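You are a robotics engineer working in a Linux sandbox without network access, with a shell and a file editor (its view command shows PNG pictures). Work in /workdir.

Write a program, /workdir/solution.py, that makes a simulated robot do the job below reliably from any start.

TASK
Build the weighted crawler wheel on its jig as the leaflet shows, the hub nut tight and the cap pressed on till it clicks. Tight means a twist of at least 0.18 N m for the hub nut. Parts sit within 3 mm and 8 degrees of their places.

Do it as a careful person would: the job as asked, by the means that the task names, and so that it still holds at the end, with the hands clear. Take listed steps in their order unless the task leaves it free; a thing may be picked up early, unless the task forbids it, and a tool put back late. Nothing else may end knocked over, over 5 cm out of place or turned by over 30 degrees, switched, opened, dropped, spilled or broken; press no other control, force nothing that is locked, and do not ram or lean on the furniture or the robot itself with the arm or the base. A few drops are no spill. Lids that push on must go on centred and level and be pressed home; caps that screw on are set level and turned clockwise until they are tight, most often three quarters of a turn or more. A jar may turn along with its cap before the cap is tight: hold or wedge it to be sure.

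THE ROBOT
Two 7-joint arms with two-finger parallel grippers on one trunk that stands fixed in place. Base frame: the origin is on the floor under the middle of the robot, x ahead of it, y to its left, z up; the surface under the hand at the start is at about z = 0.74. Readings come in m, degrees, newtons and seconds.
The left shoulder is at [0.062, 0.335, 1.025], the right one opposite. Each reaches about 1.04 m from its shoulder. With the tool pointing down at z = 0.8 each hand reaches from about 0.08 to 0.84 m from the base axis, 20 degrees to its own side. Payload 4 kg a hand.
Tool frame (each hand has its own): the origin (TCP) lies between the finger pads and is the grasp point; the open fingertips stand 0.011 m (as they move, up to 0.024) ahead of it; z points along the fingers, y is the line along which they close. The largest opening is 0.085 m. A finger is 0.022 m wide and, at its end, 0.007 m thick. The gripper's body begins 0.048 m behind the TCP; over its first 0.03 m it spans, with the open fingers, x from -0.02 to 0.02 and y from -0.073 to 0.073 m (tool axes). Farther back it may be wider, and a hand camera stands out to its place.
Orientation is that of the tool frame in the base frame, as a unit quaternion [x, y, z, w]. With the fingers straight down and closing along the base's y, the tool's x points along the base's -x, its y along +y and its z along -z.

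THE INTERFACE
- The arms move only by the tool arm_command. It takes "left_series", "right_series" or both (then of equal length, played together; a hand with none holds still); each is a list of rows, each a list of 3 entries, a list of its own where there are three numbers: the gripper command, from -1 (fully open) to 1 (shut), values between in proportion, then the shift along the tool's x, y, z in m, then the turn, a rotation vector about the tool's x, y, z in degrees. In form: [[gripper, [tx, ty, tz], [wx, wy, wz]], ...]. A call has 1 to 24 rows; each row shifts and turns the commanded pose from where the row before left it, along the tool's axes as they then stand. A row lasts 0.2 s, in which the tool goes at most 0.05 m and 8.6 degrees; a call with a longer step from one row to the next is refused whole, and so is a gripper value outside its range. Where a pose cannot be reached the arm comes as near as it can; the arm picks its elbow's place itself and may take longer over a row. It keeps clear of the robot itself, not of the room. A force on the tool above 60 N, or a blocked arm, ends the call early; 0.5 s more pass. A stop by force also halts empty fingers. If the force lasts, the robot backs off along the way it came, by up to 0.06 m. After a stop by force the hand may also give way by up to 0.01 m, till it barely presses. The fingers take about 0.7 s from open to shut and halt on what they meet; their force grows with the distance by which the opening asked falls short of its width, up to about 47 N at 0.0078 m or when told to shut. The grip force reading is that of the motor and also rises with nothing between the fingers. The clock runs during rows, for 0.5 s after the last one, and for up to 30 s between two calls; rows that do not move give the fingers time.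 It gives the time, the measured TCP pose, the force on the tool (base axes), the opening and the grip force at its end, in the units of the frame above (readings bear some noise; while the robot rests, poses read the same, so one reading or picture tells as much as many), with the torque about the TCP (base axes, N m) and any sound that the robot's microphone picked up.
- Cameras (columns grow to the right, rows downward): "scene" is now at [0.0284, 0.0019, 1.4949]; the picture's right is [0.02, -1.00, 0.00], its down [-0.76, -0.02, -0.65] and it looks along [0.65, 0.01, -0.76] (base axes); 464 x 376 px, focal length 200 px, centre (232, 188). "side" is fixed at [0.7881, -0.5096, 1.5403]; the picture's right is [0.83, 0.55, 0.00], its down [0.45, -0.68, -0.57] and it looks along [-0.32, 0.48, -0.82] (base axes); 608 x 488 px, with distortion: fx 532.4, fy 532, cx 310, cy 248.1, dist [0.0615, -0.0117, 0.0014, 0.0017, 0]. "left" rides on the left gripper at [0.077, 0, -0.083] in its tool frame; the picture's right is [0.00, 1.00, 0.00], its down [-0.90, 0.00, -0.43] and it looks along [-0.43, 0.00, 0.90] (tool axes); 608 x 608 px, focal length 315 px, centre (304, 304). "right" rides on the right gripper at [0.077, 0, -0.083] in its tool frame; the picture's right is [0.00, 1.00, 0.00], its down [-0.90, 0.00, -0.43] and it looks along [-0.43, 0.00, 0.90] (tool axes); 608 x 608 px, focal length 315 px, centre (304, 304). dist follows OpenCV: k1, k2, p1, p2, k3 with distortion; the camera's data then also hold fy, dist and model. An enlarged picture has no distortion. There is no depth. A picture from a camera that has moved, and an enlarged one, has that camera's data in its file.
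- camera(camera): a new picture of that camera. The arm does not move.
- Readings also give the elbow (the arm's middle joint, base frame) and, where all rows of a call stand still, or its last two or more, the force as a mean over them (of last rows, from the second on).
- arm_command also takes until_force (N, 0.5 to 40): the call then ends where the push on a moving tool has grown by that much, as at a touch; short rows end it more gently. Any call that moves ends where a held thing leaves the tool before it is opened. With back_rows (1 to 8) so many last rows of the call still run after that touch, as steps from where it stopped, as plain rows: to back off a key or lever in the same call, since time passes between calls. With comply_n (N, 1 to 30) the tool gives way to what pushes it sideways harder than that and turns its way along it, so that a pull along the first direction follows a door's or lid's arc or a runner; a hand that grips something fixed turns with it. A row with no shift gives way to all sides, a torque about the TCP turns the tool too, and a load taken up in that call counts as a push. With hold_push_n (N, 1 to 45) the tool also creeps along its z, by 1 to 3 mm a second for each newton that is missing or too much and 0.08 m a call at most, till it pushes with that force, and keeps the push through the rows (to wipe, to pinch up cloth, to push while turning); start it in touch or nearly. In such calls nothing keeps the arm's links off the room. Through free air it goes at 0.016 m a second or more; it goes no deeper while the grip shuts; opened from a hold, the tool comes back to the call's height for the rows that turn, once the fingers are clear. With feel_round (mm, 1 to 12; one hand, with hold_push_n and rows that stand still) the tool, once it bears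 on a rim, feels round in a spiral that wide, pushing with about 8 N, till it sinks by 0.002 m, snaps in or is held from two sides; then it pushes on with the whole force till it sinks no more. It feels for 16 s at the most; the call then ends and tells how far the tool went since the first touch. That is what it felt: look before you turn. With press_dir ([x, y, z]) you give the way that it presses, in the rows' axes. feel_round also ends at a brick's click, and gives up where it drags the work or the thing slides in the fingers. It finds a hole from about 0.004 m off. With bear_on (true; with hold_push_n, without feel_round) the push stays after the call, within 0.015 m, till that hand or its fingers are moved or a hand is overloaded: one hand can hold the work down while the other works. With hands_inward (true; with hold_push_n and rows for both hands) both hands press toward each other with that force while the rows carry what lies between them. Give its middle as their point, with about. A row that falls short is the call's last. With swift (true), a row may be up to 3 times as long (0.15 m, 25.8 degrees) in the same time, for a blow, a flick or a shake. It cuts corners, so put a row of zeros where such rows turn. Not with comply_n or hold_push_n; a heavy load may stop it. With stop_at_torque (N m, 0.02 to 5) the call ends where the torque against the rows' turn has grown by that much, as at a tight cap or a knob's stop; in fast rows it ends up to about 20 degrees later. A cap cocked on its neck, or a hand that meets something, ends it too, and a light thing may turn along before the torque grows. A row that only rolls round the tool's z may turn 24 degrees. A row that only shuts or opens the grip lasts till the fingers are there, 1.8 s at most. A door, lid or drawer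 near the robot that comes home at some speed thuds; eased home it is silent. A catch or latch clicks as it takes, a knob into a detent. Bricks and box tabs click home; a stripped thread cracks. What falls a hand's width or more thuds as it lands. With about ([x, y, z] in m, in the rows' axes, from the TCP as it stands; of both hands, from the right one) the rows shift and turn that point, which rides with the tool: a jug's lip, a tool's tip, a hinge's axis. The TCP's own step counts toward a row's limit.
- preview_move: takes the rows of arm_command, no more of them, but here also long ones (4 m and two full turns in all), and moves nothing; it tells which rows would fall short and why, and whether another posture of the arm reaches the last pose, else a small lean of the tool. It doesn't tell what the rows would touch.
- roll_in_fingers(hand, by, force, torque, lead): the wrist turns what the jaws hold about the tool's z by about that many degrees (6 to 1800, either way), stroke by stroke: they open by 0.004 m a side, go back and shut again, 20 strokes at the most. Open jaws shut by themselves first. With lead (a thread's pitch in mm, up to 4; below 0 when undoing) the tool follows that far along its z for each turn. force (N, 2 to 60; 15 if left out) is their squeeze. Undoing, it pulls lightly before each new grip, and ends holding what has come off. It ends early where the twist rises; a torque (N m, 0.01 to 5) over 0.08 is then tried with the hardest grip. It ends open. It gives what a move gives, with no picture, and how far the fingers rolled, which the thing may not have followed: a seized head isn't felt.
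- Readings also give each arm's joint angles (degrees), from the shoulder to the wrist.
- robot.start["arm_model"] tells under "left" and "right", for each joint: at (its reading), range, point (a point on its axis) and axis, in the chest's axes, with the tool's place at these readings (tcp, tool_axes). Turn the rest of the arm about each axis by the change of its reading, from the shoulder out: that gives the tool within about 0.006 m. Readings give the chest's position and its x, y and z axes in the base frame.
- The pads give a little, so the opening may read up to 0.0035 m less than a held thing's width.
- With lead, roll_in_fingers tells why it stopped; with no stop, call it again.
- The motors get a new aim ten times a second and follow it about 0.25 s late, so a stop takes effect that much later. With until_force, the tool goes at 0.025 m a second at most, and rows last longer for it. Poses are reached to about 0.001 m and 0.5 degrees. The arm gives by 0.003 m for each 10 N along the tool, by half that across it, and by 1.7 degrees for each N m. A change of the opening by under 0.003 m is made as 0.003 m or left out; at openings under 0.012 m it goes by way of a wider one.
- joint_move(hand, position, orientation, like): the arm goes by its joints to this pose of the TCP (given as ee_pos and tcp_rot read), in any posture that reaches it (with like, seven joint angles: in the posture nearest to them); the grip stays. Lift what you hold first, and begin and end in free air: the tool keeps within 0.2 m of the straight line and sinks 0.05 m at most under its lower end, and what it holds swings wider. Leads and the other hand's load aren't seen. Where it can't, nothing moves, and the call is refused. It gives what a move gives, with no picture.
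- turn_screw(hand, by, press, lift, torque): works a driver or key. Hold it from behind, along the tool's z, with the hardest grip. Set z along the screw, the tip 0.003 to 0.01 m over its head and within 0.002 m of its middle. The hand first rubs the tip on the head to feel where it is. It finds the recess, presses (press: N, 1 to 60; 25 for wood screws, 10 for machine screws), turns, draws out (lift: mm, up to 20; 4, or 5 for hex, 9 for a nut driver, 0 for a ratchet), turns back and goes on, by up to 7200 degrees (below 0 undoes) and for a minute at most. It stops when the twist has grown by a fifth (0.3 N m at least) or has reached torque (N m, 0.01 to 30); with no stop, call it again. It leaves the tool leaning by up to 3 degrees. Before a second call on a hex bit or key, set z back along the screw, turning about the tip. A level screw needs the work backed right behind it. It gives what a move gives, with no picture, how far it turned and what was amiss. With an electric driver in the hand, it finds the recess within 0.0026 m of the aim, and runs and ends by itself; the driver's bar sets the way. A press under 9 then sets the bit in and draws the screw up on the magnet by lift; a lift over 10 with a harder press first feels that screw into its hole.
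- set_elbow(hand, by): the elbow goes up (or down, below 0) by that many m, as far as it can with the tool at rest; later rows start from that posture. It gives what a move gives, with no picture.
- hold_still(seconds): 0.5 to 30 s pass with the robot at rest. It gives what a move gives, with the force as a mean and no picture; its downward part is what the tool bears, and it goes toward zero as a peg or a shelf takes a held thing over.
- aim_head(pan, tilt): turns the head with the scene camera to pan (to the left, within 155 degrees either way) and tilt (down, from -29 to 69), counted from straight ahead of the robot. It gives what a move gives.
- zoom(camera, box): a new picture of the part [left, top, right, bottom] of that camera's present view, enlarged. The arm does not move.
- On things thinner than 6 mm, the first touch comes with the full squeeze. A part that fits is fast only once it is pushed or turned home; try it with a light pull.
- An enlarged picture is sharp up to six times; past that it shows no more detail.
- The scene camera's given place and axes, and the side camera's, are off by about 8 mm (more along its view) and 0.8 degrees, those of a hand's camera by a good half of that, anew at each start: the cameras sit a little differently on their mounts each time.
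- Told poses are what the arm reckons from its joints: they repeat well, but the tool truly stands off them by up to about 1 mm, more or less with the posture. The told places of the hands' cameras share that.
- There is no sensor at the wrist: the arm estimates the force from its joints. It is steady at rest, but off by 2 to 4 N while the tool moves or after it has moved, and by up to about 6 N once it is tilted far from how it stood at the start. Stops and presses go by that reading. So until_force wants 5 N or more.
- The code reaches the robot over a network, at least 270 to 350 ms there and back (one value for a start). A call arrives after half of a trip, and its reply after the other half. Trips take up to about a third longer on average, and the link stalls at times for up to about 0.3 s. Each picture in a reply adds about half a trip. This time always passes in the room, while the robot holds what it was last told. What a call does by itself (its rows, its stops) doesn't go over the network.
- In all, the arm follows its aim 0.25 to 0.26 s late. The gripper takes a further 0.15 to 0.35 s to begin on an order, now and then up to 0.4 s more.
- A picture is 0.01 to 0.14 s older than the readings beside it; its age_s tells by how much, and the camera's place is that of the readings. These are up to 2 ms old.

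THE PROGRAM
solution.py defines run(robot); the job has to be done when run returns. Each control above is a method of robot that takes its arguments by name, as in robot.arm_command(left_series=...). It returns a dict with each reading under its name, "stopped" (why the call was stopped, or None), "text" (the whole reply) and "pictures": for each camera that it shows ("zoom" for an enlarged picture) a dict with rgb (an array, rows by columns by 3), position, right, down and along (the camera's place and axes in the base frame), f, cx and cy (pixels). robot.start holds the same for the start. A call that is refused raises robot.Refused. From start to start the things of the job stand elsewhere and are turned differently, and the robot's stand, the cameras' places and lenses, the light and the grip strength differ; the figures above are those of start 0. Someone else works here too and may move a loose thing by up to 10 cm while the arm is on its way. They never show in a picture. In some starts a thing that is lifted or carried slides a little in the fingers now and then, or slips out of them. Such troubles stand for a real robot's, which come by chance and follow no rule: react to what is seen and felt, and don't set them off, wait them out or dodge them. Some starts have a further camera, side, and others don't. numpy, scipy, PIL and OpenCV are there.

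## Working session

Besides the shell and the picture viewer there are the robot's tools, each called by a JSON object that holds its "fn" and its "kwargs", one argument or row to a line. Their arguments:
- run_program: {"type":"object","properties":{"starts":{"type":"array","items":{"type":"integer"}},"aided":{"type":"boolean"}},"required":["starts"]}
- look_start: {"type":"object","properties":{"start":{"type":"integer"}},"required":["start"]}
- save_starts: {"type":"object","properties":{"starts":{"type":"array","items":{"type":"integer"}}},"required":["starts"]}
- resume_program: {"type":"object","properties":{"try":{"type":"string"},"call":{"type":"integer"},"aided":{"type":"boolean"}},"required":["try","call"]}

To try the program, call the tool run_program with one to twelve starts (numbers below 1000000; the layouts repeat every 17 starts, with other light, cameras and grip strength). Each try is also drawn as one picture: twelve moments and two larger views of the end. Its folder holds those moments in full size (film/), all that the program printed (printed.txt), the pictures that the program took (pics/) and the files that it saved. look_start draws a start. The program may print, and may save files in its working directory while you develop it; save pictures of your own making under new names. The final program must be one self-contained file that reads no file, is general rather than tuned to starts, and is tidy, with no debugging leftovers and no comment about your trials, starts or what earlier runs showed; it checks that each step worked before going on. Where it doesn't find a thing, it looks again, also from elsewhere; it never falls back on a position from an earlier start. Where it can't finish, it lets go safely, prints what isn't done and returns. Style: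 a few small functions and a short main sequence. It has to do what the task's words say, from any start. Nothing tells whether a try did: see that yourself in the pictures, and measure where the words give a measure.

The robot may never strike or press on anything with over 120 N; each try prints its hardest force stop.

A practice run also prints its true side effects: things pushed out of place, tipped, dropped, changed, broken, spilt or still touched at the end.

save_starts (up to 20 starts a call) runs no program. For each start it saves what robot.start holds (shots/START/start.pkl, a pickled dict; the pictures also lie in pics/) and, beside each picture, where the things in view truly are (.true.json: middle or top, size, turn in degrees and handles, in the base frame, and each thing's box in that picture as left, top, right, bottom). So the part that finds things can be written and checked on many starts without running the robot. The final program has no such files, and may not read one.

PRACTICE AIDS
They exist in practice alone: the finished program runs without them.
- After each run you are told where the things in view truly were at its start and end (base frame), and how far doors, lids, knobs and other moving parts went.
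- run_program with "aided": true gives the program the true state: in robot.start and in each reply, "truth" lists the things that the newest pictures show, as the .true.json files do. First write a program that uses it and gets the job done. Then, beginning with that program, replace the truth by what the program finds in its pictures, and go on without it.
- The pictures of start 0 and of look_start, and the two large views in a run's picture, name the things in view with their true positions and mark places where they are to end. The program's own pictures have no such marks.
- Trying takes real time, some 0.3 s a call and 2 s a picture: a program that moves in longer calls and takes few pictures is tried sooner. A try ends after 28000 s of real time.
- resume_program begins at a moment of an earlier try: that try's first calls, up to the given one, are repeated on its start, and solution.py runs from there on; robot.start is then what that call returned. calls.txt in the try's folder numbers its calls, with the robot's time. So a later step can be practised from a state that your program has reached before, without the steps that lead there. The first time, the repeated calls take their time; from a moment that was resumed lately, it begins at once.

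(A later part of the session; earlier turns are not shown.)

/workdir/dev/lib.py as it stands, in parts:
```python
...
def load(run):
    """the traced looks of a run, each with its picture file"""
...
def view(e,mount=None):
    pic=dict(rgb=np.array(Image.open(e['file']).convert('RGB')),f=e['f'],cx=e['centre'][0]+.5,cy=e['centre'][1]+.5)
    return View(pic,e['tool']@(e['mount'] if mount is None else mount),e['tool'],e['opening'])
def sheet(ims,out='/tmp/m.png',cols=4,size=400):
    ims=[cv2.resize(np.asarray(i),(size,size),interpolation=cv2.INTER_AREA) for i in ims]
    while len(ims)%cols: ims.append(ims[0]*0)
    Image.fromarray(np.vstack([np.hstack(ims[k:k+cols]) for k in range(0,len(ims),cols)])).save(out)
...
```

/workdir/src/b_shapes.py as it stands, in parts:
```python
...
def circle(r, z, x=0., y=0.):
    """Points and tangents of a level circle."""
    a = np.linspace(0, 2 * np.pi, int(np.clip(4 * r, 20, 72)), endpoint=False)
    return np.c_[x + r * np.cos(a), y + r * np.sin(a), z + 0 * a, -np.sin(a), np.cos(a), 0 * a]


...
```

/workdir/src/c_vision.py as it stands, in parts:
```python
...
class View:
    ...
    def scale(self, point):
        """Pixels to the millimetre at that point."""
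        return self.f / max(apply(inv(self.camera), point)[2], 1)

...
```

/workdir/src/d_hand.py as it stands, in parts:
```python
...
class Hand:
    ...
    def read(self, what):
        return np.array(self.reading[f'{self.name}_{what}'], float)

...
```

{"fn": "run_program", "kwargs": {
  "starts": [17,18,19,20,21,22,23,24,25,26,27,14],
  "aided": true
}}

```text
start 17: the program ran to its end; ended at 139 s after 65 calls; force stops 0; side effects: none; picture: runs/007_start17/film.png
truly, at the start (base frame, m): inner rim middle [0.485, -0.041, 0.778], turned 40.0 degrees; brass weight middle [0.57, -0.19, 0.757], turned 12.0 degrees; brass weight middle [0.743, 0.02, 0.746], turned 90.0 degrees; brass weight middle [0.656, -0.291, 0.757], turned 112.0 degrees; brass weight middle [0.699, -0.253, 0.757], turned -102.0 degrees; green lock ring middle [0.521, 0.146, 0.753], turned -52.0 degrees; crawler tyre middle [0.665, 0.11, 0.768], turned -90.0 degrees; outer rim middle [0.51, -0.151, 0.757], turned -180.0 degrees; hub washer middle [0.507, -0.284, 0.749], turned -23.0 degrees; hub nut middle [0.657, -0.171, 0.751], turned 147.0 degrees; hub cap middle [0.581, -0.122, 0.752], turned -97.0 degrees; folded club t-shirt middle [0.551, -0.428, 0.771], turned -89.0 degrees; folded club t-shirt middle [0.549, -0.436, 0.75], turned -91.0 degrees; orange club t-shirt middle [0.832, -0.421, 0.779], its own corners (two of the hem, then the upper outer ends) [[0.827, -0.502, 0.746], [0.809, -0.426, 0.745], [0.93, -0.405, 0.745], [0.759, -0.482, 0.747]], the middle of its top edge [0.885, -0.33, 0.745], 17% lying open; wheel jig middle [0.615, -0.045, 0.755], turned -90.0 degrees; caddy middle [0.532, 0.317, 0.757], turned -90.0 degrees
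truly, at the end (base frame, m): inner rim middle [0.485, -0.041, 0.778], turned 40.0 degrees; brass weight middle [0.57, -0.19, 0.757], turned 12.0 degrees; brass weight middle [0.743, 0.02, 0.746], turned 90.0 degrees; brass weight middle [0.656, -0.291, 0.757], turned 112.0 degrees; brass weight middle [0.699, -0.253, 0.757], turned -102.0 degrees; green lock ring middle [0.521, 0.146, 0.753], turned -52.0 degrees; crawler tyre middle [0.665, 0.11, 0.768], turned -90.0 degrees; outer rim middle [0.51, -0.151, 0.757], turned -180.0 degrees; hub washer middle [0.507, -0.284, 0.749], turned -23.0 degrees; hub nut middle [0.657, -0.171, 0.751], turned 147.0 degrees; hub cap middle [0.581, -0.122, 0.752], turned -97.0 degrees; caddy middle [0.532, 0.317, 0.757], turned -90.0 degrees; folded club t-shirt middle [0.551, -0.428, 0.771], turned -89.0 degrees; folded club t-shirt middle [0.549, -0.436, 0.75], turned -91.0 degrees; transponder middle [0.665, 0.26, 0.748], turned -102.0 degrees; stopwatch middle [0.671, 0.337, 0.748], turned -82.0 degrees
plate [615.22 -42.59 753.  ] -0.0453033447265625
  n 4 [-3.1   4.04  1.37] [-0.29 -0.24 -0.21] peg [615.46 -43.41 763.  ] 0.2 scatter 0.016
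  n 8 [-3.5   4.37  1.12] [-0.21 -0.15 -0.16] peg [615.5  -43.46 763.23] 0.19 scatter 0.044
  n 4 [ 5.63 -5.55 -8.36] [0.44 0.11 0.54] peg [615.56 -44.13 760.07] -0.27 scatter 0.056
  n 8 [  4.83  -3.74 -12.59] [0.32 0.22 0.44] peg [615.72 -44.96 764.14] -0.11 scatter 0.092
max left elbow y 0.342 cpu 4.480801578

start 18: the program ran to its end; ended at 141 s after 67 calls; force stops 0; side effects: none; picture: runs/007_start18/film.png
truly, at the start (base frame, m): inner rim middle [0.454, 0.156, 0.779], turned 77.0 degrees; brass weight middle [0.441, 0.023, 0.751], turned -23.0 degrees; brass weight middle [0.605, -0.141, 0.757], turned 68.0 degrees; brass weight middle [0.696, 0.137, 0.751], turned -118.0 degrees; brass weight middle [0.667, -0.125, 0.757], turned 66.0 degrees; green lock ring middle [0.477, 0.334, 0.753], turned -114.0 degrees; crawler tyre middle [0.615, 0.26, 0.768], turned -90.0 degrees; outer rim middle [0.461, -0.095, 0.757], turned 99.0 degrees; hub washer middle [0.683, -0.009, 0.747], turned 118.0 degrees; hub nut middle [0.643, 0.097, 0.751], turned -24.0 degrees; hub cap middle [0.648, -0.093, 0.752], turned -161.0 degrees; folded club t-shirt middle [0.501, -0.278, 0.771], turned -89.0 degrees; folded club t-shirt middle [0.499, -0.286, 0.75], turned -91.0 degrees; wheel jig middle [0.565, 0.105, 0.755], turned -90.0 degrees; wheel kit board middle [0.565, 0.105, 0.745], turned -90.0 degrees; orange club t-shirt middle [0.782, -0.271, 0.779], its own corners (two of the hem, then the upper outer ends) [[0.777, -0.352, 0.746], [0.759, -0.276, 0.745], [0.88, -0.255, 0.745], [0.709, -0.332, 0.747]], the middle of its top edge [0.835, -0.18, 0.745], 17% lying open
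truly, at the end (base frame, m): inner rim middle [0.454, 0.156, 0.779], turned 77.0 degrees; brass weight middle [0.441, 0.023, 0.751], turned -23.0 degrees; brass weight middle [0.605, -0.141, 0.757], turned 68.0 degrees; brass weight middle [0.696, 0.137, 0.751], turned -118.0 degrees; brass weight middle [0.667, -0.125, 0.757], turned 66.0 degrees; green lock ring middle [0.477, 0.334, 0.753], turned -114.0 degrees; crawler tyre middle [0.615, 0.26, 0.768], turned -90.0 degrees; outer rim middle [0.461, -0.095, 0.757], turned 99.0 degrees; hub washer middle [0.683, -0.009, 0.747], turned 118.0 degrees; hub nut middle [0.643, 0.097, 0.751], turned -24.0 degrees; hub cap middle [0.648, -0.093, 0.752], turned -161.0 degrees; folded club t-shirt middle [0.501, -0.278, 0.771], turned -89.0 degrees; folded club t-shirt middle [0.499, -0.286, 0.75], turned -91.0 degrees; caddy middle [0.482, 0.467, 0.757], turned -90.0 degrees; wheel jig middle [0.565, 0.105, 0.755], turned -90.0 degrees; wheel kit board middle [0.565, 0.105, 0.745], turned -90.0 degrees
plate [559.11 107.25 753.  ] -0.49416351318359375
  n 4 [-1.35  1.9  12.08] [-0.06 -0.19  0.  ] peg [565.12 104.16 762.84] -0.05 scatter 0.02
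  n 8 [-2.57  2.67 11.98] [ 0.13  0.13 -0.03] peg [565.4  104.01 763.23] 0.08 scatter 0.091
  n 4 [ 3.44 -3.79 -1.1 ] [ 0.51 -0.67  0.34] peg [564.76 105.24 761.7 ] -0.16 scatter 0.028
  n 8 [ 3.13 -2.6  -3.18] [ 0.52 -0.67  0.24] peg [564.87 104.87 763.68] -0.05 scatter 0.102
max left elbow y 0.355 cpu 4.901220176

start 19: the program ran to its end; ended at 143 s after 66 calls; force stops 0; side effects: none; picture: runs/007_start19/film.png
truly, at the start (base frame, m): inner rim middle [0.567, 0.141, 0.779], turned -92.0 degrees; brass weight middle [0.798, 0.17, 0.751], turned 46.0 degrees; brass weight middle [0.593, -0.142, 0.757], turned 155.0 degrees; brass weight middle [0.561, 0.027, 0.757], turned 4.0 degrees; brass weight middle [0.532, 0.08, 0.751], turned 73.0 degrees; green lock ring middle [0.606, 0.246, 0.753], turned 146.0 degrees; crawler tyre middle [0.715, 0.26, 0.768], turned -90.0 degrees; outer rim middle [0.72, -0.015, 0.757], turned -90.0 degrees; hub washer middle [0.6, -0.035, 0.749], turned -132.0 degrees; hub nut middle [0.763, 0.116, 0.751], turned 14.0 degrees; hub cap middle [0.732, -0.12, 0.752], turned -154.0 degrees; folded club t-shirt middle [0.601, -0.278, 0.771], turned -89.0 degrees; folded club t-shirt middle [0.599, -0.286, 0.75], turned -91.0 degrees; wheel jig middle [0.665, 0.105, 0.755], turned -90.0 degrees; wheel kit board middle [0.665, 0.105, 0.745], turned -90.0 degrees
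truly, at the end (base frame, m): inner rim middle [0.567, 0.141, 0.779], turned -92.0 degrees; brass weight middle [0.798, 0.17, 0.751], turned 46.0 degrees; brass weight middle [0.593, -0.142, 0.757], turned 155.0 degrees; brass weight middle [0.561, 0.027, 0.757], turned 4.0 degrees; brass weight middle [0.532, 0.08, 0.751], turned 73.0 degrees; green lock ring middle [0.606, 0.246, 0.753], turned 146.0 degrees; crawler tyre middle [0.715, 0.26, 0.768], turned -90.0 degrees; outer rim middle [0.72, -0.015, 0.757], turned -90.0 degrees; hub washer middle [0.6, -0.035, 0.749], turned -132.0 degrees; hub nut middle [0.763, 0.116, 0.751], turned 14.0 degrees; hub cap middle [0.732, -0.12, 0.752], turned -154.0 degrees; folded club t-shirt middle [0.601, -0.278, 0.771], turned -89.0 degrees; folded club t-shirt middle [0.599, -0.286, 0.75], turned -91.0 degrees; caddy middle [0.582, 0.467, 0.757], turned -90.0 degrees
plate [657.96 107.18 753.  ] -0.05197906494140624
  n 4 [-3.23 -0.37  2.35] [-0.02 -0.12 -0.17] peg [664.38 105.78 763.05] -0.01 scatter 0.051
  n 8 [-3.89  0.11  1.84] [ 0.09  0.02 -0.07] peg [664.45 105.7  763.59] -0.07 scatter 0.056
  n 4 [3.71 0.1  4.94] [ 0.46 -0.17  0.61] peg [665.41 105.73 761.98] -0.06 scatter 0.074
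  n 8 [2.35 0.98 3.25] [0.41 0.11 0.66] peg [665.21 104.96 763.56] 0.02 scatter 0.12
max left elbow y 0.4081 cpu 4.734059471

start 20: the program ran to its end; ended at 144 s after 66 calls; force stops 0; side effects: none; picture: runs/007_start20/film.png
truly, at the start (base frame, m): inner rim middle [0.563, 0.22, 0.779], turned -90.0 degrees; brass weight middle [0.612, -0.107, 0.757], turned -7.0 degrees; brass weight middle [0.49, 0.076, 0.751], turned -56.0 degrees; brass weight middle [0.693, 0.111, 0.757], turned 120.0 degrees; brass weight middle [0.57, -0.121, 0.757], turned 149.0 degrees; green lock ring middle [0.491, 0.332, 0.751], turned 12.0 degrees; crawler tyre middle [0.665, 0.26, 0.768], turned -90.0 degrees; outer rim middle [0.636, -0.014, 0.757], turned 116.0 degrees; hub washer middle [0.731, -0.074, 0.748], turned 76.0 degrees; hub nut middle [0.521, -0.034, 0.751], turned -159.0 degrees; hub cap middle [0.718, 0.053, 0.752], turned -23.0 degrees; wheel jig middle [0.615, 0.105, 0.755], turned -90.0 degrees; wheel kit board middle [0.615, 0.105, 0.745], turned -90.0 degrees; folded club t-shirt middle [0.551, -0.278, 0.771], turned -89.0 degrees; caddy middle [0.532, 0.467, 0.757], turned -90.0 degrees; folded club t-shirt middle [0.549, -0.286, 0.75], turned -91.0 degrees
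truly, at the end (base frame, m): inner rim middle [0.563, 0.22, 0.779], turned -90.0 degrees; brass weight middle [0.612, -0.107, 0.757], turned -7.0 degrees; brass weight middle [0.49, 0.076, 0.751], turned -56.0 degrees; brass weight middle [0.693, 0.111, 0.757], turned 120.0 degrees; brass weight middle [0.57, -0.121, 0.757], turned 149.0 degrees; green lock ring middle [0.491, 0.332, 0.751], turned 12.0 degrees; crawler tyre middle [0.665, 0.26, 0.768], turned -90.0 degrees; outer rim middle [0.636, -0.014, 0.757], turned 116.0 degrees; hub washer middle [0.731, -0.074, 0.748], turned 76.0 degrees; hub nut middle [0.521, -0.034, 0.751], turned -159.0 degrees; hub cap middle [0.718, 0.053, 0.752], turned -23.0 degrees; folded club t-shirt middle [0.551, -0.278, 0.771], turned -89.0 degrees; folded club t-shirt middle [0.549, -0.286, 0.75], turned -91.0 degrees; caddy middle [0.532, 0.467, 0.757], turned -90.0 degrees; wheel jig middle [0.615, 0.105, 0.755], turned -90.0 degrees; wheel kit board middle [0.615, 0.105, 0.745], turned -90.0 degrees
plate [607.03 108.9  753.  ] 0.08786600828170778
  n 4 [ 1.48 -5.64  3.57] [ 0.06 -0.01  0.11] peg [614.52 103.75 762.9 ] 0.02 scatter 0.074
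  n 8 [ 1.72 -4.76  2.93] [ 0.24 -0.12  0.14] peg [614.61 103.68 763.47] -0.06 scatter 0.061
  n 4 [-0.28 -0.3   2.63] [-0.01  0.23 -0.07] peg [614.6  105.02 762.82] -0.22 scatter 0.076
  n 8 [-0.86  0.14  1.54] [-0.1   0.38 -0.16] peg [614.67 104.56 763.78] -0.08 scatter 0.083
max left elbow y 0.383 cpu 4.636143852

start 21: the program ran to its end; ended at 147 s after 66 calls; force stops 0; side effects: none; picture: runs/007_start21/film.png
truly, at the start (base frame, m): inner rim middle [0.517, -0.013, 0.779], turned 80.0 degrees; brass weight middle [0.485, -0.131, 0.751], turned -164.0 degrees; brass weight middle [0.603, -0.114, 0.757], turned 143.0 degrees; brass weight middle [0.712, -0.118, 0.757], turned -69.0 degrees; brass weight middle [0.695, 0.045, 0.757], turned -163.0 degrees; green lock ring middle [0.531, 0.332, 0.753], turned -73.0 degrees; crawler tyre middle [0.665, 0.26, 0.768], turned -90.0 degrees; outer rim middle [0.711, -0.017, 0.757], turned 89.0 degrees; hub washer middle [0.496, 0.058, 0.747], turned -31.0 degrees; hub nut middle [0.734, 0.091, 0.749], turned 136.0 degrees; hub cap middle [0.532, 0.111, 0.752], turned 95.0 degrees; folded club t-shirt middle [0.551, -0.278, 0.771], turned -89.0 degrees; folded club t-shirt middle [0.549, -0.286, 0.75], turned -91.0 degrees; wheel jig middle [0.615, 0.105, 0.755], turned -90.0 degrees; wheel kit board middle [0.615, 0.105, 0.745], turned -90.0 degrees; caddy middle [0.532, 0.467, 0.757], turned -90.0 degrees
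truly, at the end (base frame, m): inner rim middle [0.517, -0.013, 0.779], turned 80.0 degrees; brass weight middle [0.485, -0.131, 0.751], turned -164.0 degrees; brass weight middle [0.603, -0.114, 0.757], turned 143.0 degrees; brass weight middle [0.712, -0.118, 0.757], turned -69.0 degrees; brass weight middle [0.695, 0.045, 0.757], turned -163.0 degrees; green lock ring middle [0.531, 0.332, 0.753], turned -73.0 degrees; crawler tyre middle [0.665, 0.26, 0.768], turned -90.0 degrees; outer rim middle [0.711, -0.017, 0.757], turned 89.0 degrees; hub washer middle [0.496, 0.058, 0.747], turned -31.0 degrees; hub nut middle [0.734, 0.091, 0.749], turned 136.0 degrees; hub cap middle [0.532, 0.111, 0.752], turned 95.0 degrees; folded club t-shirt middle [0.551, -0.278, 0.771], turned -89.0 degrees; folded club t-shirt middle [0.549, -0.286, 0.75], turned -91.0 degrees; caddy middle [0.532, 0.467, 0.757], turned -90.0 degrees; wheel jig middle [0.615, 0.105, 0.755], turned -90.0 degrees; wheel kit board middle [0.615, 0.105, 0.745], turned -90.0 degrees
plate [625.24 105.34 753.  ] -0.05191040039062499
  n 4 [ 1.16 -0.4   1.37] [-0.17 -0.26 -0.4 ] peg [614.88 104.45 762.63] 0.16 scatter 0.092
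  n 8 [ 1.47  1.27 -0.14] [ 0.16 -0.4  -0.16] peg [614.83 104.38 764.16] -0.14 scatter 0.09
  n 4 [-0.35  1.85 -0.54] [-0.01 -0.15  0.07] peg [614.7  104.38 764.12] 0.04 scatter 0.015
  n 8 [-0.53  1.13 -0.59] [-0.18 -0.15  0.13] peg [614.53 104.47 763.94] 0.01 scatter 0.045
max left elbow y 0.455 cpu 4.635485677

start 22: the program ran to its end; ended at 158 s after 67 calls; force stops 0; side effects: none; picture: runs/007_start22/film.png
truly, at the start (base frame, m): inner rim middle [0.482, 0.233, 0.777], turned -126.0 degrees; brass weight middle [0.739, 0.07, 0.751], turned -135.0 degrees; brass weight middle [0.616, 0.226, 0.757], turned 140.0 degrees; brass weight middle [0.632, -0.046, 0.757], turned -134.0 degrees; brass weight middle [0.685, -0.034, 0.757], turned -12.0 degrees; green lock ring middle [0.507, 0.121, 0.753], turned -179.0 degrees; crawler tyre middle [0.685, 0.337, 0.768], turned -33.0 degrees; outer rim middle [0.655, 0.043, 0.757], turned -173.0 degrees; hub washer middle [0.5, -0.078, 0.748], turned -118.0 degrees; hub nut middle [0.692, 0.128, 0.751], turned -6.0 degrees; hub cap middle [0.54, 0.04, 0.752], turned -20.0 degrees; bit case lid middle [0.479, -0.61, 0.764], turned to 180.0 degrees (shut 0.0, open 180.0); medium nut socket middle [0.57, -0.635, 0.778], turned -10.0 degrees; small nut socket middle [0.58, -0.622, 0.778], turned 10.0 degrees; hex bit middle [0.551, -0.653, 0.773], turned 45.0 degrees; blue opening pick middle [0.559, -0.663, 0.777], turned -154.0 degrees
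truly, at the end (base frame, m): inner rim middle [0.482, 0.233, 0.777], turned -126.0 degrees; brass weight middle [0.739, 0.07, 0.751], turned -135.0 degrees; brass weight middle [0.616, 0.226, 0.757], turned 140.0 degrees; brass weight middle [0.632, -0.046, 0.757], turned -134.0 degrees; brass weight middle [0.685, -0.034, 0.757], turned -12.0 degrees; green lock ring middle [0.507, 0.121, 0.753], turned -179.0 degrees; crawler tyre middle [0.685, 0.337, 0.768], turned -33.0 degrees; outer rim middle [0.655, 0.043, 0.757], turned -173.0 degrees; hub washer middle [0.5, -0.078, 0.748], turned -118.0 degrees; hub nut middle [0.692, 0.128, 0.751], turned -6.0 degrees; hub cap middle [0.54, 0.04, 0.752], turned -20.0 degrees; folded club t-shirt middle [0.551, -0.228, 0.771], turned -89.0 degrees; folded club t-shirt middle [0.549, -0.236, 0.75], turned -91.0 degrees; caddy middle [0.532, 0.517, 0.757], turned -90.0 degrees; wheel jig middle [0.615, 0.155, 0.755], turned -90.0 degrees; wheel kit board middle [0.615, 0.155, 0.745], turned -90.0 degrees
truly, parts that move: bit case lid turns from 0 (shut) to 180 (open) degrees: 180 at the start, 180 to 180 on the way, 180 at the end
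plate [613.89 143.36 753.  ] -0.029281616210937503
  n 4 [ 3.03  2.64 13.14] [-0.14  0.33  0.1 ] peg [614.56 154.75 763.99] -0.05 scatter 0.05
  n 8 [ 2.55  2.26 13.46] [-0.19  0.47  0.1 ] peg [614.52 154.61 763.77] -0.03 scatter 0.066
  n 4 [-1.08 -0.11 -3.99] [ 0.09 -0.02 -0.14] peg [614.27 155.63 761.9 ] -0.19 scatter 0.023
  n 8 [-1.59  0.38 -5.5 ] [-0.01  0.05 -0.22] peg [614.17 155.15 763.05] -0.07 scatter 0.094
max left elbow y 0.3769 cpu 4.635743347

start 23: the program ran to its end; ended at 142 s after 66 calls; force stops 0; side effects: none; picture: runs/007_start23/film.png
truly, at the start (base frame, m): inner rim middle [0.522, 0.168, 0.779], turned 110.0 degrees; brass weight middle [0.643, -0.044, 0.757], turned -109.0 degrees; brass weight middle [0.749, 0.13, 0.751], turned 81.0 degrees; brass weight middle [0.607, -0.139, 0.757], turned -33.0 degrees; brass weight middle [0.661, -0.1, 0.757], turned 83.0 degrees; green lock ring middle [0.483, 0.283, 0.751], turned -151.0 degrees; crawler tyre middle [0.655, 0.229, 0.768], turned -146.0 degrees; outer rim middle [0.723, 0.053, 0.757], turned -88.0 degrees; hub washer middle [0.68, -0.025, 0.749], turned 128.0 degrees; hub nut middle [0.493, 0.079, 0.747], turned 115.0 degrees; hub cap middle [0.742, -0.077, 0.747], turned -93.0 degrees; folded club t-shirt middle [0.551, -0.328, 0.771], turned -89.0 degrees; wheel jig middle [0.615, 0.055, 0.755], turned -90.0 degrees; folded club t-shirt middle [0.549, -0.336, 0.75], turned -91.0 degrees; wheel kit board middle [0.615, 0.055, 0.745], turned -90.0 degrees; caddy middle [0.532, 0.417, 0.757], turned -90.0 degrees
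truly, at the end (base frame, m): inner rim middle [0.522, 0.168, 0.779], turned 110.0 degrees; brass weight middle [0.643, -0.044, 0.757], turned -109.0 degrees; brass weight middle [0.749, 0.13, 0.751], turned 81.0 degrees; brass weight middle [0.607, -0.139, 0.757], turned -33.0 degrees; brass weight middle [0.661, -0.1, 0.757], turned 83.0 degrees; green lock ring middle [0.483, 0.283, 0.751], turned -151.0 degrees; crawler tyre middle [0.655, 0.229, 0.768], turned -146.0 degrees; outer rim middle [0.723, 0.053, 0.757], turned -88.0 degrees; hub washer middle [0.68, -0.025, 0.749], turned 128.0 degrees; hub nut middle [0.493, 0.079, 0.747], turned 115.0 degrees; hub cap middle [0.742, -0.077, 0.747], turned -93.0 degrees; folded club t-shirt middle [0.551, -0.328, 0.771], turned -89.0 degrees; folded club t-shirt middle [0.549, -0.336, 0.75], turned -91.0 degrees; caddy middle [0.532, 0.417, 0.757], turned -90.0 degrees; transponder middle [0.665, 0.36, 0.748], turned -102.0 degrees
plate [621.52  53.35 753.  ] 0.03586501255631447
  n 4 [0.67 1.07 1.72] [-0.19 -0.15 -0.33] peg [614.43  55.39 762.86] 0.27 scatter 0.033
  n 8 [1.1  1.82 0.47] [-0.08 -0.3  -0.27] peg [614.46  55.35 763.84] 0.16 scatter 0.071
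  n 4 [ 0.82 -1.78  4.79] [ 0.13 -0.19  0.42] peg [614.49  54.9  761.55] -0.17 scatter 0.048
  n 8 [ 0.75 -1.59  2.19] [-0.22 -0.3   0.39] peg [614.45  54.3  763.78] -0.12 scatter 0.102
max left elbow y 0.3671 cpu 4.722252592

start 24: the program ran to its end; ended at 137 s after 65 calls; force stops 0; side effects: none; picture: runs/007_start24/film.png
truly, at the start (base frame, m): inner rim middle [0.73, -0.153, 0.779], turned -106.0 degrees; brass weight middle [0.535, 0.052, 0.751], turned 62.0 degrees; brass weight middle [0.6, -0.177, 0.757], turned -65.0 degrees; brass weight middle [0.735, 0.051, 0.757], turned 123.0 degrees; brass weight middle [0.576, 0.071, 0.757], turned 37.0 degrees; green lock ring middle [0.605, 0.265, 0.753], turned -90.0 degrees; crawler tyre middle [0.715, 0.21, 0.768], turned -90.0 degrees; outer rim middle [0.544, -0.096, 0.756], turned -99.0 degrees; hub washer middle [0.708, 0.128, 0.749], turned 102.0 degrees; hub nut middle [0.653, -0.169, 0.751], turned 30.0 degrees; hub cap middle [0.532, 0.001, 0.746], turned -47.0 degrees; caddy middle [0.582, 0.417, 0.757], turned -90.0 degrees; transponder middle [0.715, 0.36, 0.748], turned -102.0 degrees; wheel jig middle [0.665, 0.055, 0.755], turned -90.0 degrees; wheel kit board middle [0.665, 0.055, 0.745], turned -90.0 degrees; stopwatch middle [0.721, 0.437, 0.748], turned -82.0 degrees
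truly, at the end (base frame, m): inner rim middle [0.73, -0.153, 0.779], turned -106.0 degrees; brass weight middle [0.535, 0.052, 0.751], turned 62.0 degrees; brass weight middle [0.6, -0.177, 0.757], turned -65.0 degrees; brass weight middle [0.735, 0.051, 0.757], turned 123.0 degrees; brass weight middle [0.576, 0.071, 0.757], turned 37.0 degrees; green lock ring middle [0.605, 0.265, 0.753], turned -90.0 degrees; crawler tyre middle [0.715, 0.21, 0.768], turned -90.0 degrees; outer rim middle [0.544, -0.096, 0.756], turned -99.0 degrees; hub washer middle [0.708, 0.128, 0.749], turned 102.0 degrees; hub nut middle [0.653, -0.169, 0.751], turned 30.0 degrees; hub cap middle [0.532, 0.001, 0.746], turned -47.0 degrees; folded club t-shirt middle [0.601, -0.328, 0.771], turned -89.0 degrees; folded club t-shirt middle [0.599, -0.336, 0.75], turned -91.0 degrees; caddy middle [0.582, 0.417, 0.757], turned -90.0 degrees
plate [653.52  43.91 753.  ] -0.029273986816406243
  n 4 [-4.97  0.35  2.77] [ 0.04 -0.18  0.14] peg [666.12  55.38 761.91] 0.26 scatter 0.039
  n 8 [-4.76  1.34  0.85] [ 0.13 -0.25  0.34] peg [666.02  55.24 763.85] 0.05 scatter 0.087
  n 4 [ 0.75 -3.74  4.18] [ 0.05  0.03 -0.04] peg [665.92  55.15 762.28] -0.32 scatter 0.029
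  n 8 [-0.33 -2.94  2.55] [-0.06  0.31 -0.16] peg [665.91  54.55 763.84] -0.1 scatter 0.09
max left elbow y 0.4212 cpu 4.704717887

start 25: the program ran to its end; ended at 144 s after 67 calls; force stops 0; side effects: none; picture: runs/007_start25/film.png
truly, at the start (base frame, m): inner rim middle [0.577, 0.243, 0.779], turned 151.0 degrees; brass weight middle [0.737, -0.139, 0.757], turned 126.0 degrees; brass weight middle [0.674, -0.128, 0.757], turned 85.0 degrees; brass weight middle [0.581, -0.016, 0.757], turned -88.0 degrees; brass weight middle [0.668, -0.023, 0.757], turned -6.0 degrees; green lock ring middle [0.77, 0.037, 0.753], turned 3.0 degrees; crawler tyre middle [0.729, 0.252, 0.768], turned -25.0 degrees; outer rim middle [0.542, -0.082, 0.755], turned 177.0 degrees; hub washer middle [0.557, 0.054, 0.749], turned 45.0 degrees; hub nut middle [0.627, -0.071, 0.751], turned -163.0 degrees; hub cap middle [0.704, -0.121, 0.752], turned -5.0 degrees; folded club t-shirt middle [0.601, -0.328, 0.771], turned -89.0 degrees; folded club t-shirt middle [0.599, -0.336, 0.75], turned -91.0 degrees; wheel jig middle [0.665, 0.055, 0.755], turned -90.0 degrees; wheel kit board middle [0.665, 0.055, 0.745], turned -90.0 degrees; caddy middle [0.582, 0.417, 0.757], turned -90.0 degrees
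truly, at the end (base frame, m): inner rim middle [0.577, 0.243, 0.779], turned 151.0 degrees; brass weight middle [0.737, -0.139, 0.757], turned 126.0 degrees; brass weight middle [0.674, -0.128, 0.757], turned 85.0 degrees; brass weight middle [0.581, -0.016, 0.757], turned -88.0 degrees; brass weight middle [0.668, -0.023, 0.757], turned -6.0 degrees; green lock ring middle [0.77, 0.037, 0.753], turned 3.0 degrees; crawler tyre middle [0.729, 0.252, 0.768], turned -25.0 degrees; outer rim middle [0.542, -0.082, 0.755], turned 177.0 degrees; hub washer middle [0.557, 0.054, 0.749], turned 45.0 degrees; hub nut middle [0.627, -0.071, 0.751], turned -163.0 degrees; hub cap middle [0.704, -0.121, 0.752], turned -5.0 degrees; folded club t-shirt middle [0.601, -0.328, 0.771], turned -89.0 degrees; folded club t-shirt middle [0.599, -0.336, 0.75], turned -91.0 degrees; caddy middle [0.582, 0.417, 0.757], turned -90.0 degrees
plate [661.65  79.01 753.  ] 1.4084230661392212
  n 4 [-0.32  0.74 -1.2 ] [ 0.03  0.05 -0.23] peg [665.17  55.09 762.6 ] 0.09 scatter 0.02
  n 8 [-0.04  1.13 -2.18] [ 0.03 -0.02 -0.09] peg [665.12  55.34 763.76] -0.08 scatter 0.077
  n 4 [-1.01 -0.93  8.08] [ 0.25 -0.03  0.02] peg [665.68  56.04 760.96] -0.2 scatter 0.047
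  n 8 [-2.32  0.78  5.79] [ 0.34  0.23 -0.02] peg [665.66  55.31 763.46] -0.08 scatter 0.082
max left elbow y 0.446 cpu 4.655895595

start 26: the program ran to its end; ended at 139 s after 67 calls; force stops 0; side effects: none; picture: runs/007_start26/film.png
truly, at the start (base frame, m): inner rim middle [0.427, -0.048, 0.777], turned -73.0 degrees; brass weight middle [0.488, 0.102, 0.757], turned 32.0 degrees; brass weight middle [0.672, -0.085, 0.757], turned -178.0 degrees; brass weight middle [0.654, -0.261, 0.757], turned -157.0 degrees; brass weight middle [0.526, 0.029, 0.757], turned -126.0 degrees; green lock ring middle [0.505, 0.165, 0.753], turned -90.0 degrees; crawler tyre middle [0.615, 0.11, 0.768], turned -90.0 degrees; outer rim middle [0.592, -0.217, 0.757], turned 94.0 degrees; hub washer middle [0.43, 0.157, 0.743], turned -179.0 degrees; hub nut middle [0.69, -0.005, 0.747], turned -17.0 degrees; hub cap middle [0.688, -0.288, 0.746], turned 114.0 degrees; transponder middle [0.615, 0.26, 0.748], turned -102.0 degrees; caddy middle [0.482, 0.317, 0.757], turned -90.0 degrees; folded club t-shirt middle [0.501, -0.428, 0.771], turned -89.0 degrees; stopwatch middle [0.621, 0.337, 0.748], turned -82.0 degrees; thermometer middle [0.699, 0.26, 0.749], turned -84.0 degrees
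truly, at the end (base frame, m): inner rim middle [0.427, -0.048, 0.777], turned -73.0 degrees; brass weight middle [0.488, 0.102, 0.757], turned 32.0 degrees; brass weight middle [0.672, -0.085, 0.757], turned -178.0 degrees; brass weight middle [0.654, -0.261, 0.757], turned -157.0 degrees; brass weight middle [0.526, 0.029, 0.757], turned -126.0 degrees; green lock ring middle [0.505, 0.165, 0.753], turned -90.0 degrees; crawler tyre middle [0.615, 0.11, 0.768], turned -90.0 degrees; outer rim middle [0.592, -0.217, 0.757], turned 94.0 degrees; hub washer middle [0.43, 0.157, 0.743], turned -179.0 degrees; hub nut middle [0.69, -0.005, 0.747], turned -17.0 degrees; hub cap middle [0.688, -0.288, 0.746], turned 114.0 degrees; caddy middle [0.482, 0.317, 0.757], turned -90.0 degrees; folded club t-shirt middle [0.501, -0.428, 0.771], turned -89.0 degrees; folded club t-shirt middle [0.499, -0.436, 0.75], turned -91.0 degrees; transponder middle [0.615, 0.26, 0.748], turned -102.0 degrees; stopwatch middle [0.621, 0.337, 0.748], turned -82.0 degrees
plate [557.63 -54.78 753.  ] -0.5299453735351562
  n 4 [ 2.46 -3.21 -0.24] [-0.18  0.17 -0.22] peg [565.1  -44.95 763.57] -0.05 scatter 0.048
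  n 8 [ 1.78 -3.2  -0.61] [-0.15  0.31 -0.13] peg [565.05 -45.21 763.81] -0.06 scatter 0.059
  n 4 [-4.04 -3.16 -8.09] [-0.09 -0.21  0.19] peg [564.93 -45.45 763.58] -0.0 scatter 0.022
  n 8 [-4.42 -3.43 -8.13] [-0.19 -0.13  0.25] peg [564.93 -45.59 763.44] -0.03 scatter 0.05
max left elbow y 0.347 cpu 4.616867432

start 27: the program ran to its end; ended at 142 s after 65 calls; force stops 0; side effects: none; picture: runs/007_start27/film.png
truly, at the start (base frame, m): inner rim middle [0.561, 0.101, 0.779], turned 176.0 degrees; brass weight middle [0.795, -0.104, 0.751], turned 108.0 degrees; brass weight middle [0.71, 0.103, 0.757], turned -101.0 degrees; brass weight middle [0.746, -0.078, 0.757], turned -128.0 degrees; brass weight middle [0.764, -0.178, 0.757], turned -71.0 degrees; green lock ring middle [0.605, 0.215, 0.753], turned -90.0 degrees; crawler tyre middle [0.735, 0.206, 0.768], turned 93.0 degrees; outer rim middle [0.548, 0.005, 0.756], turned 176.0 degrees; hub washer middle [0.604, -0.083, 0.749], turned -157.0 degrees; hub nut middle [0.794, 0.095, 0.745], turned -78.0 degrees; hub cap middle [0.541, -0.088, 0.746], turned -23.0 degrees; folded club t-shirt middle [0.601, -0.378, 0.771], turned -89.0 degrees; folded club t-shirt middle [0.599, -0.386, 0.75], turned -91.0 degrees; caddy middle [0.582, 0.367, 0.757], turned -90.0 degrees; transponder middle [0.715, 0.31, 0.748], turned -102.0 degrees; wheel jig middle [0.665, 0.005, 0.755], turned -90.0 degrees
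truly, at the end (base frame, m): inner rim middle [0.561, 0.101, 0.779], turned 176.0 degrees; brass weight middle [0.795, -0.104, 0.751], turned 108.0 degrees; brass weight middle [0.71, 0.103, 0.757], turned -101.0 degrees; brass weight middle [0.746, -0.078, 0.757], turned -128.0 degrees; brass weight middle [0.764, -0.178, 0.757], turned -71.0 degrees; green lock ring middle [0.605, 0.215, 0.753], turned -90.0 degrees; crawler tyre middle [0.735, 0.206, 0.768], turned 93.0 degrees; outer rim middle [0.548, 0.005, 0.756], turned 176.0 degrees; hub washer middle [0.604, -0.083, 0.749], turned -157.0 degrees; hub nut middle [0.794, 0.095, 0.745], turned -78.0 degrees; hub cap middle [0.541, -0.088, 0.746], turned -23.0 degrees; caddy middle [0.582, 0.367, 0.757], turned -90.0 degrees; folded club t-shirt middle [0.601, -0.378, 0.771], turned -89.0 degrees; folded club t-shirt middle [0.599, -0.386, 0.75], turned -91.0 degrees
plate [639.64  -5.45 753.  ] -0.006584167480468751
  n 4 [ 2.52 -2.48  5.99] [-0.17 -0.03  0.56] peg [664.74   5.09 763.44] 0.02 scatter 0.066
  n 8 [ 1.54 -2.23  5.19] [-0.13  0.21  0.69] peg [664.61   4.94 764.16] -0.04 scatter 0.088
  n 4 [ 2.24 -2.03  1.34] [ 0.13 -0.32  0.19] peg [664.17   6.87 761.81] -0.11 scatter 0.011
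  n 8 [ 1.37 -1.08 -0.79] [ 0.04 -0.1   0.01] peg [664.13   6.38 763.78] 0.15 scatter 0.052
max left elbow y 0.4 cpu 4.660984309

start 14: the program ran to its end; ended at 151 s after 67 calls; force stops 0; side effects: none; picture: runs/007_start14/film.png
truly, at the start (base frame, m): inner rim middle [0.483, 0.257, 0.777], turned 45.0 degrees; brass weight middle [0.525, 0.123, 0.757], turned -78.0 degrees; brass weight middle [0.694, -0.082, 0.757], turned 34.0 degrees; brass weight middle [0.707, -0.031, 0.757], turned -174.0 degrees; brass weight middle [0.659, 0.235, 0.757], turned -165.0 degrees; green lock ring middle [0.555, 0.382, 0.753], turned 22.0 degrees; crawler tyre middle [0.665, 0.31, 0.768], turned -90.0 degrees; outer rim middle [0.703, 0.049, 0.757], turned -10.0 degrees; hub washer middle [0.498, 0.168, 0.747], turned 90.0 degrees; hub nut middle [0.493, 0.0, 0.747], turned 174.0 degrees; hub cap middle [0.693, 0.164, 0.752], turned -57.0 degrees; bit case lid middle [0.479, -0.61, 0.764], turned to 180.0 degrees (shut 0.0, open 180.0); small nut socket middle [0.58, -0.622, 0.778], turned 10.0 degrees; medium nut socket middle [0.57, -0.635, 0.778], turned -10.0 degrees; hex bit middle [0.551, -0.653, 0.773], turned 45.0 degrees; small nut socket middle [0.591, -0.633, 0.778], turned -50.0 degrees
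truly, at the end (base frame, m): inner rim middle [0.483, 0.257, 0.777], turned 45.0 degrees; brass weight middle [0.525, 0.123, 0.757], turned -78.0 degrees; brass weight middle [0.694, -0.082, 0.757], turned 34.0 degrees; brass weight middle [0.707, -0.031, 0.757], turned -174.0 degrees; brass weight middle [0.659, 0.235, 0.757], turned -165.0 degrees; green lock ring middle [0.555, 0.382, 0.753], turned 22.0 degrees; crawler tyre middle [0.665, 0.31, 0.768], turned -90.0 degrees; outer rim middle [0.703, 0.049, 0.757], turned -10.0 degrees; hub washer middle [0.498, 0.168, 0.747], turned 90.0 degrees; hub nut middle [0.493, 0.0, 0.747], turned 174.0 degrees; hub cap middle [0.693, 0.164, 0.752], turned -57.0 degrees; folded club t-shirt middle [0.551, -0.228, 0.771], turned -89.0 degrees; folded club t-shirt middle [0.549, -0.236, 0.75], turned -91.0 degrees; caddy middle [0.532, 0.517, 0.757], turned -90.0 degrees; wheel jig middle [0.615, 0.155, 0.755], turned -90.0 degrees; wheel kit board middle [0.615, 0.155, 0.745], turned -90.0 degrees
truly, parts that move: bit case lid turns from 0 (shut) to 180 (open) degrees: 180 at the start, 180 to 180 on the way, 180 at the end
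plate [602.12 145.06 753.  ] 0.06805523484945299
  n 4 [ 0.84 -0.38  6.69] [-0.05  0.13  0.2 ] peg [614.7  155.8  761.37] 0.25 scatter 0.082
  n 8 [-0.06  0.88  4.63] [0.11 0.35 0.46] peg [614.71 155.57 763.66] 0.05 scatter 0.078
  n 4 [ 4.33 -0.54  7.85] [ 0.05 -0.21  0.14] peg [614.83 156.95 760.96] -0.48 scatter 0.063
  n 8 [2.52 1.75 4.38] [ 0.07  0.34 -0.48] peg [614.58 155.92 764.82] 0.28 scatter 0.099
max left elbow y 0.3609 cpu 4.643746224
```

```bash
cd /workdir; cat >> dev/lib.py <<'E'
NAMES={'inner rim':'INNER','brass weight':'WEIGHT','green lock ring':'RING','crawler tyre':'TYRE','outer rim':'OUTER','hub washer':'WASHER','hub nut':'NUT','hub cap':'CAP'}
def truth(start):
    best={}
    for f in glob.glob(f'/workdir/shots/{start%17}/pics/*.true.json'):
        for t in json.load(open(f))['things']:
            if t['name'] in NAMES: best[(t['name'],tuple(t['centre']))]=t
    return list(best.values())
E
cat > /tmp/t1.py <<'E'
exec(open('/workdir/dev/lib.py').read())
ims=[]
for run in ['007_start20','007_start27','007_start23']:
    d=load(run)
    for e in d['log']:
        if e['tag']=='survey':
            v=view(e)
            slopes = cv2.Sobel(v.tones, -1, 1, 0, scale=1 / 8) + 1j * cv2.Sobel(v.tones, -1, 0, 1, scale=1 / 8)
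            field = (slopes ** 2).sum(2)
            field /= abs(field) + (5 * v.grain) ** 2
            s=v.scale(e['point'])
            B=lambda a: cv2.GaussianBlur(a.astype('f4'),(0,0),6*s)
            iso=(B(abs(field))-np.hypot(B(field.real),B(field.imag)))*s
            im=v.rgb.copy()
            pk=np.argwhere((iso==cv2.dilate(iso,np.ones((31,31))))&(iso>0.04))
            for r,c in pk:
                cv2.circle(im,(int(c),int(r)),20,(0,255,0),2); cv2.putText(im,'%d'%(100*iso[r,c]),(int(c)+20,int(r)),0,.9,(0,0,255),2)
            ims.append(im); print(run,round(v.grain,2),round(s,2),len(pk))
sheet(ims,'/tmp/m.png',cols=6,size=320)
E
python3 /tmp/t1.py | tr '\n' ';'
```

```text
007_start20 0.96 2.55 44;007_start20 1.01 2.56 41;007_start20 1.03 2.54 55;007_start20 0.77 2.55 54;007_start20 0.98 2.56 46;007_start20 1.01 2.55 56;007_start20 0.85 2.55 53;007_start20 0.75 2.54 56;007_start27 0.5 2.55 43;007_start27 0.55 2.56 55;007_start27 0.52 2.54 50;007_start27 0.52 2.56 50;007_start27 0.51 2.55 47;007_start27 0.56 2.55 45;007_start27 0.5 2.55 61;007_start27 0.53 2.55 56;007_start23 0.99 2.55 48;007_start23 1.03 2.56 45;007_start23 1.12 2.56 53;007_start23 0.86 2.55 47;007_start23 0.5 2.55 38;007_start23 0.5 2.55 36;007_start23 0.5 2.56 48;007_start23 0.5 2.55 36;
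```

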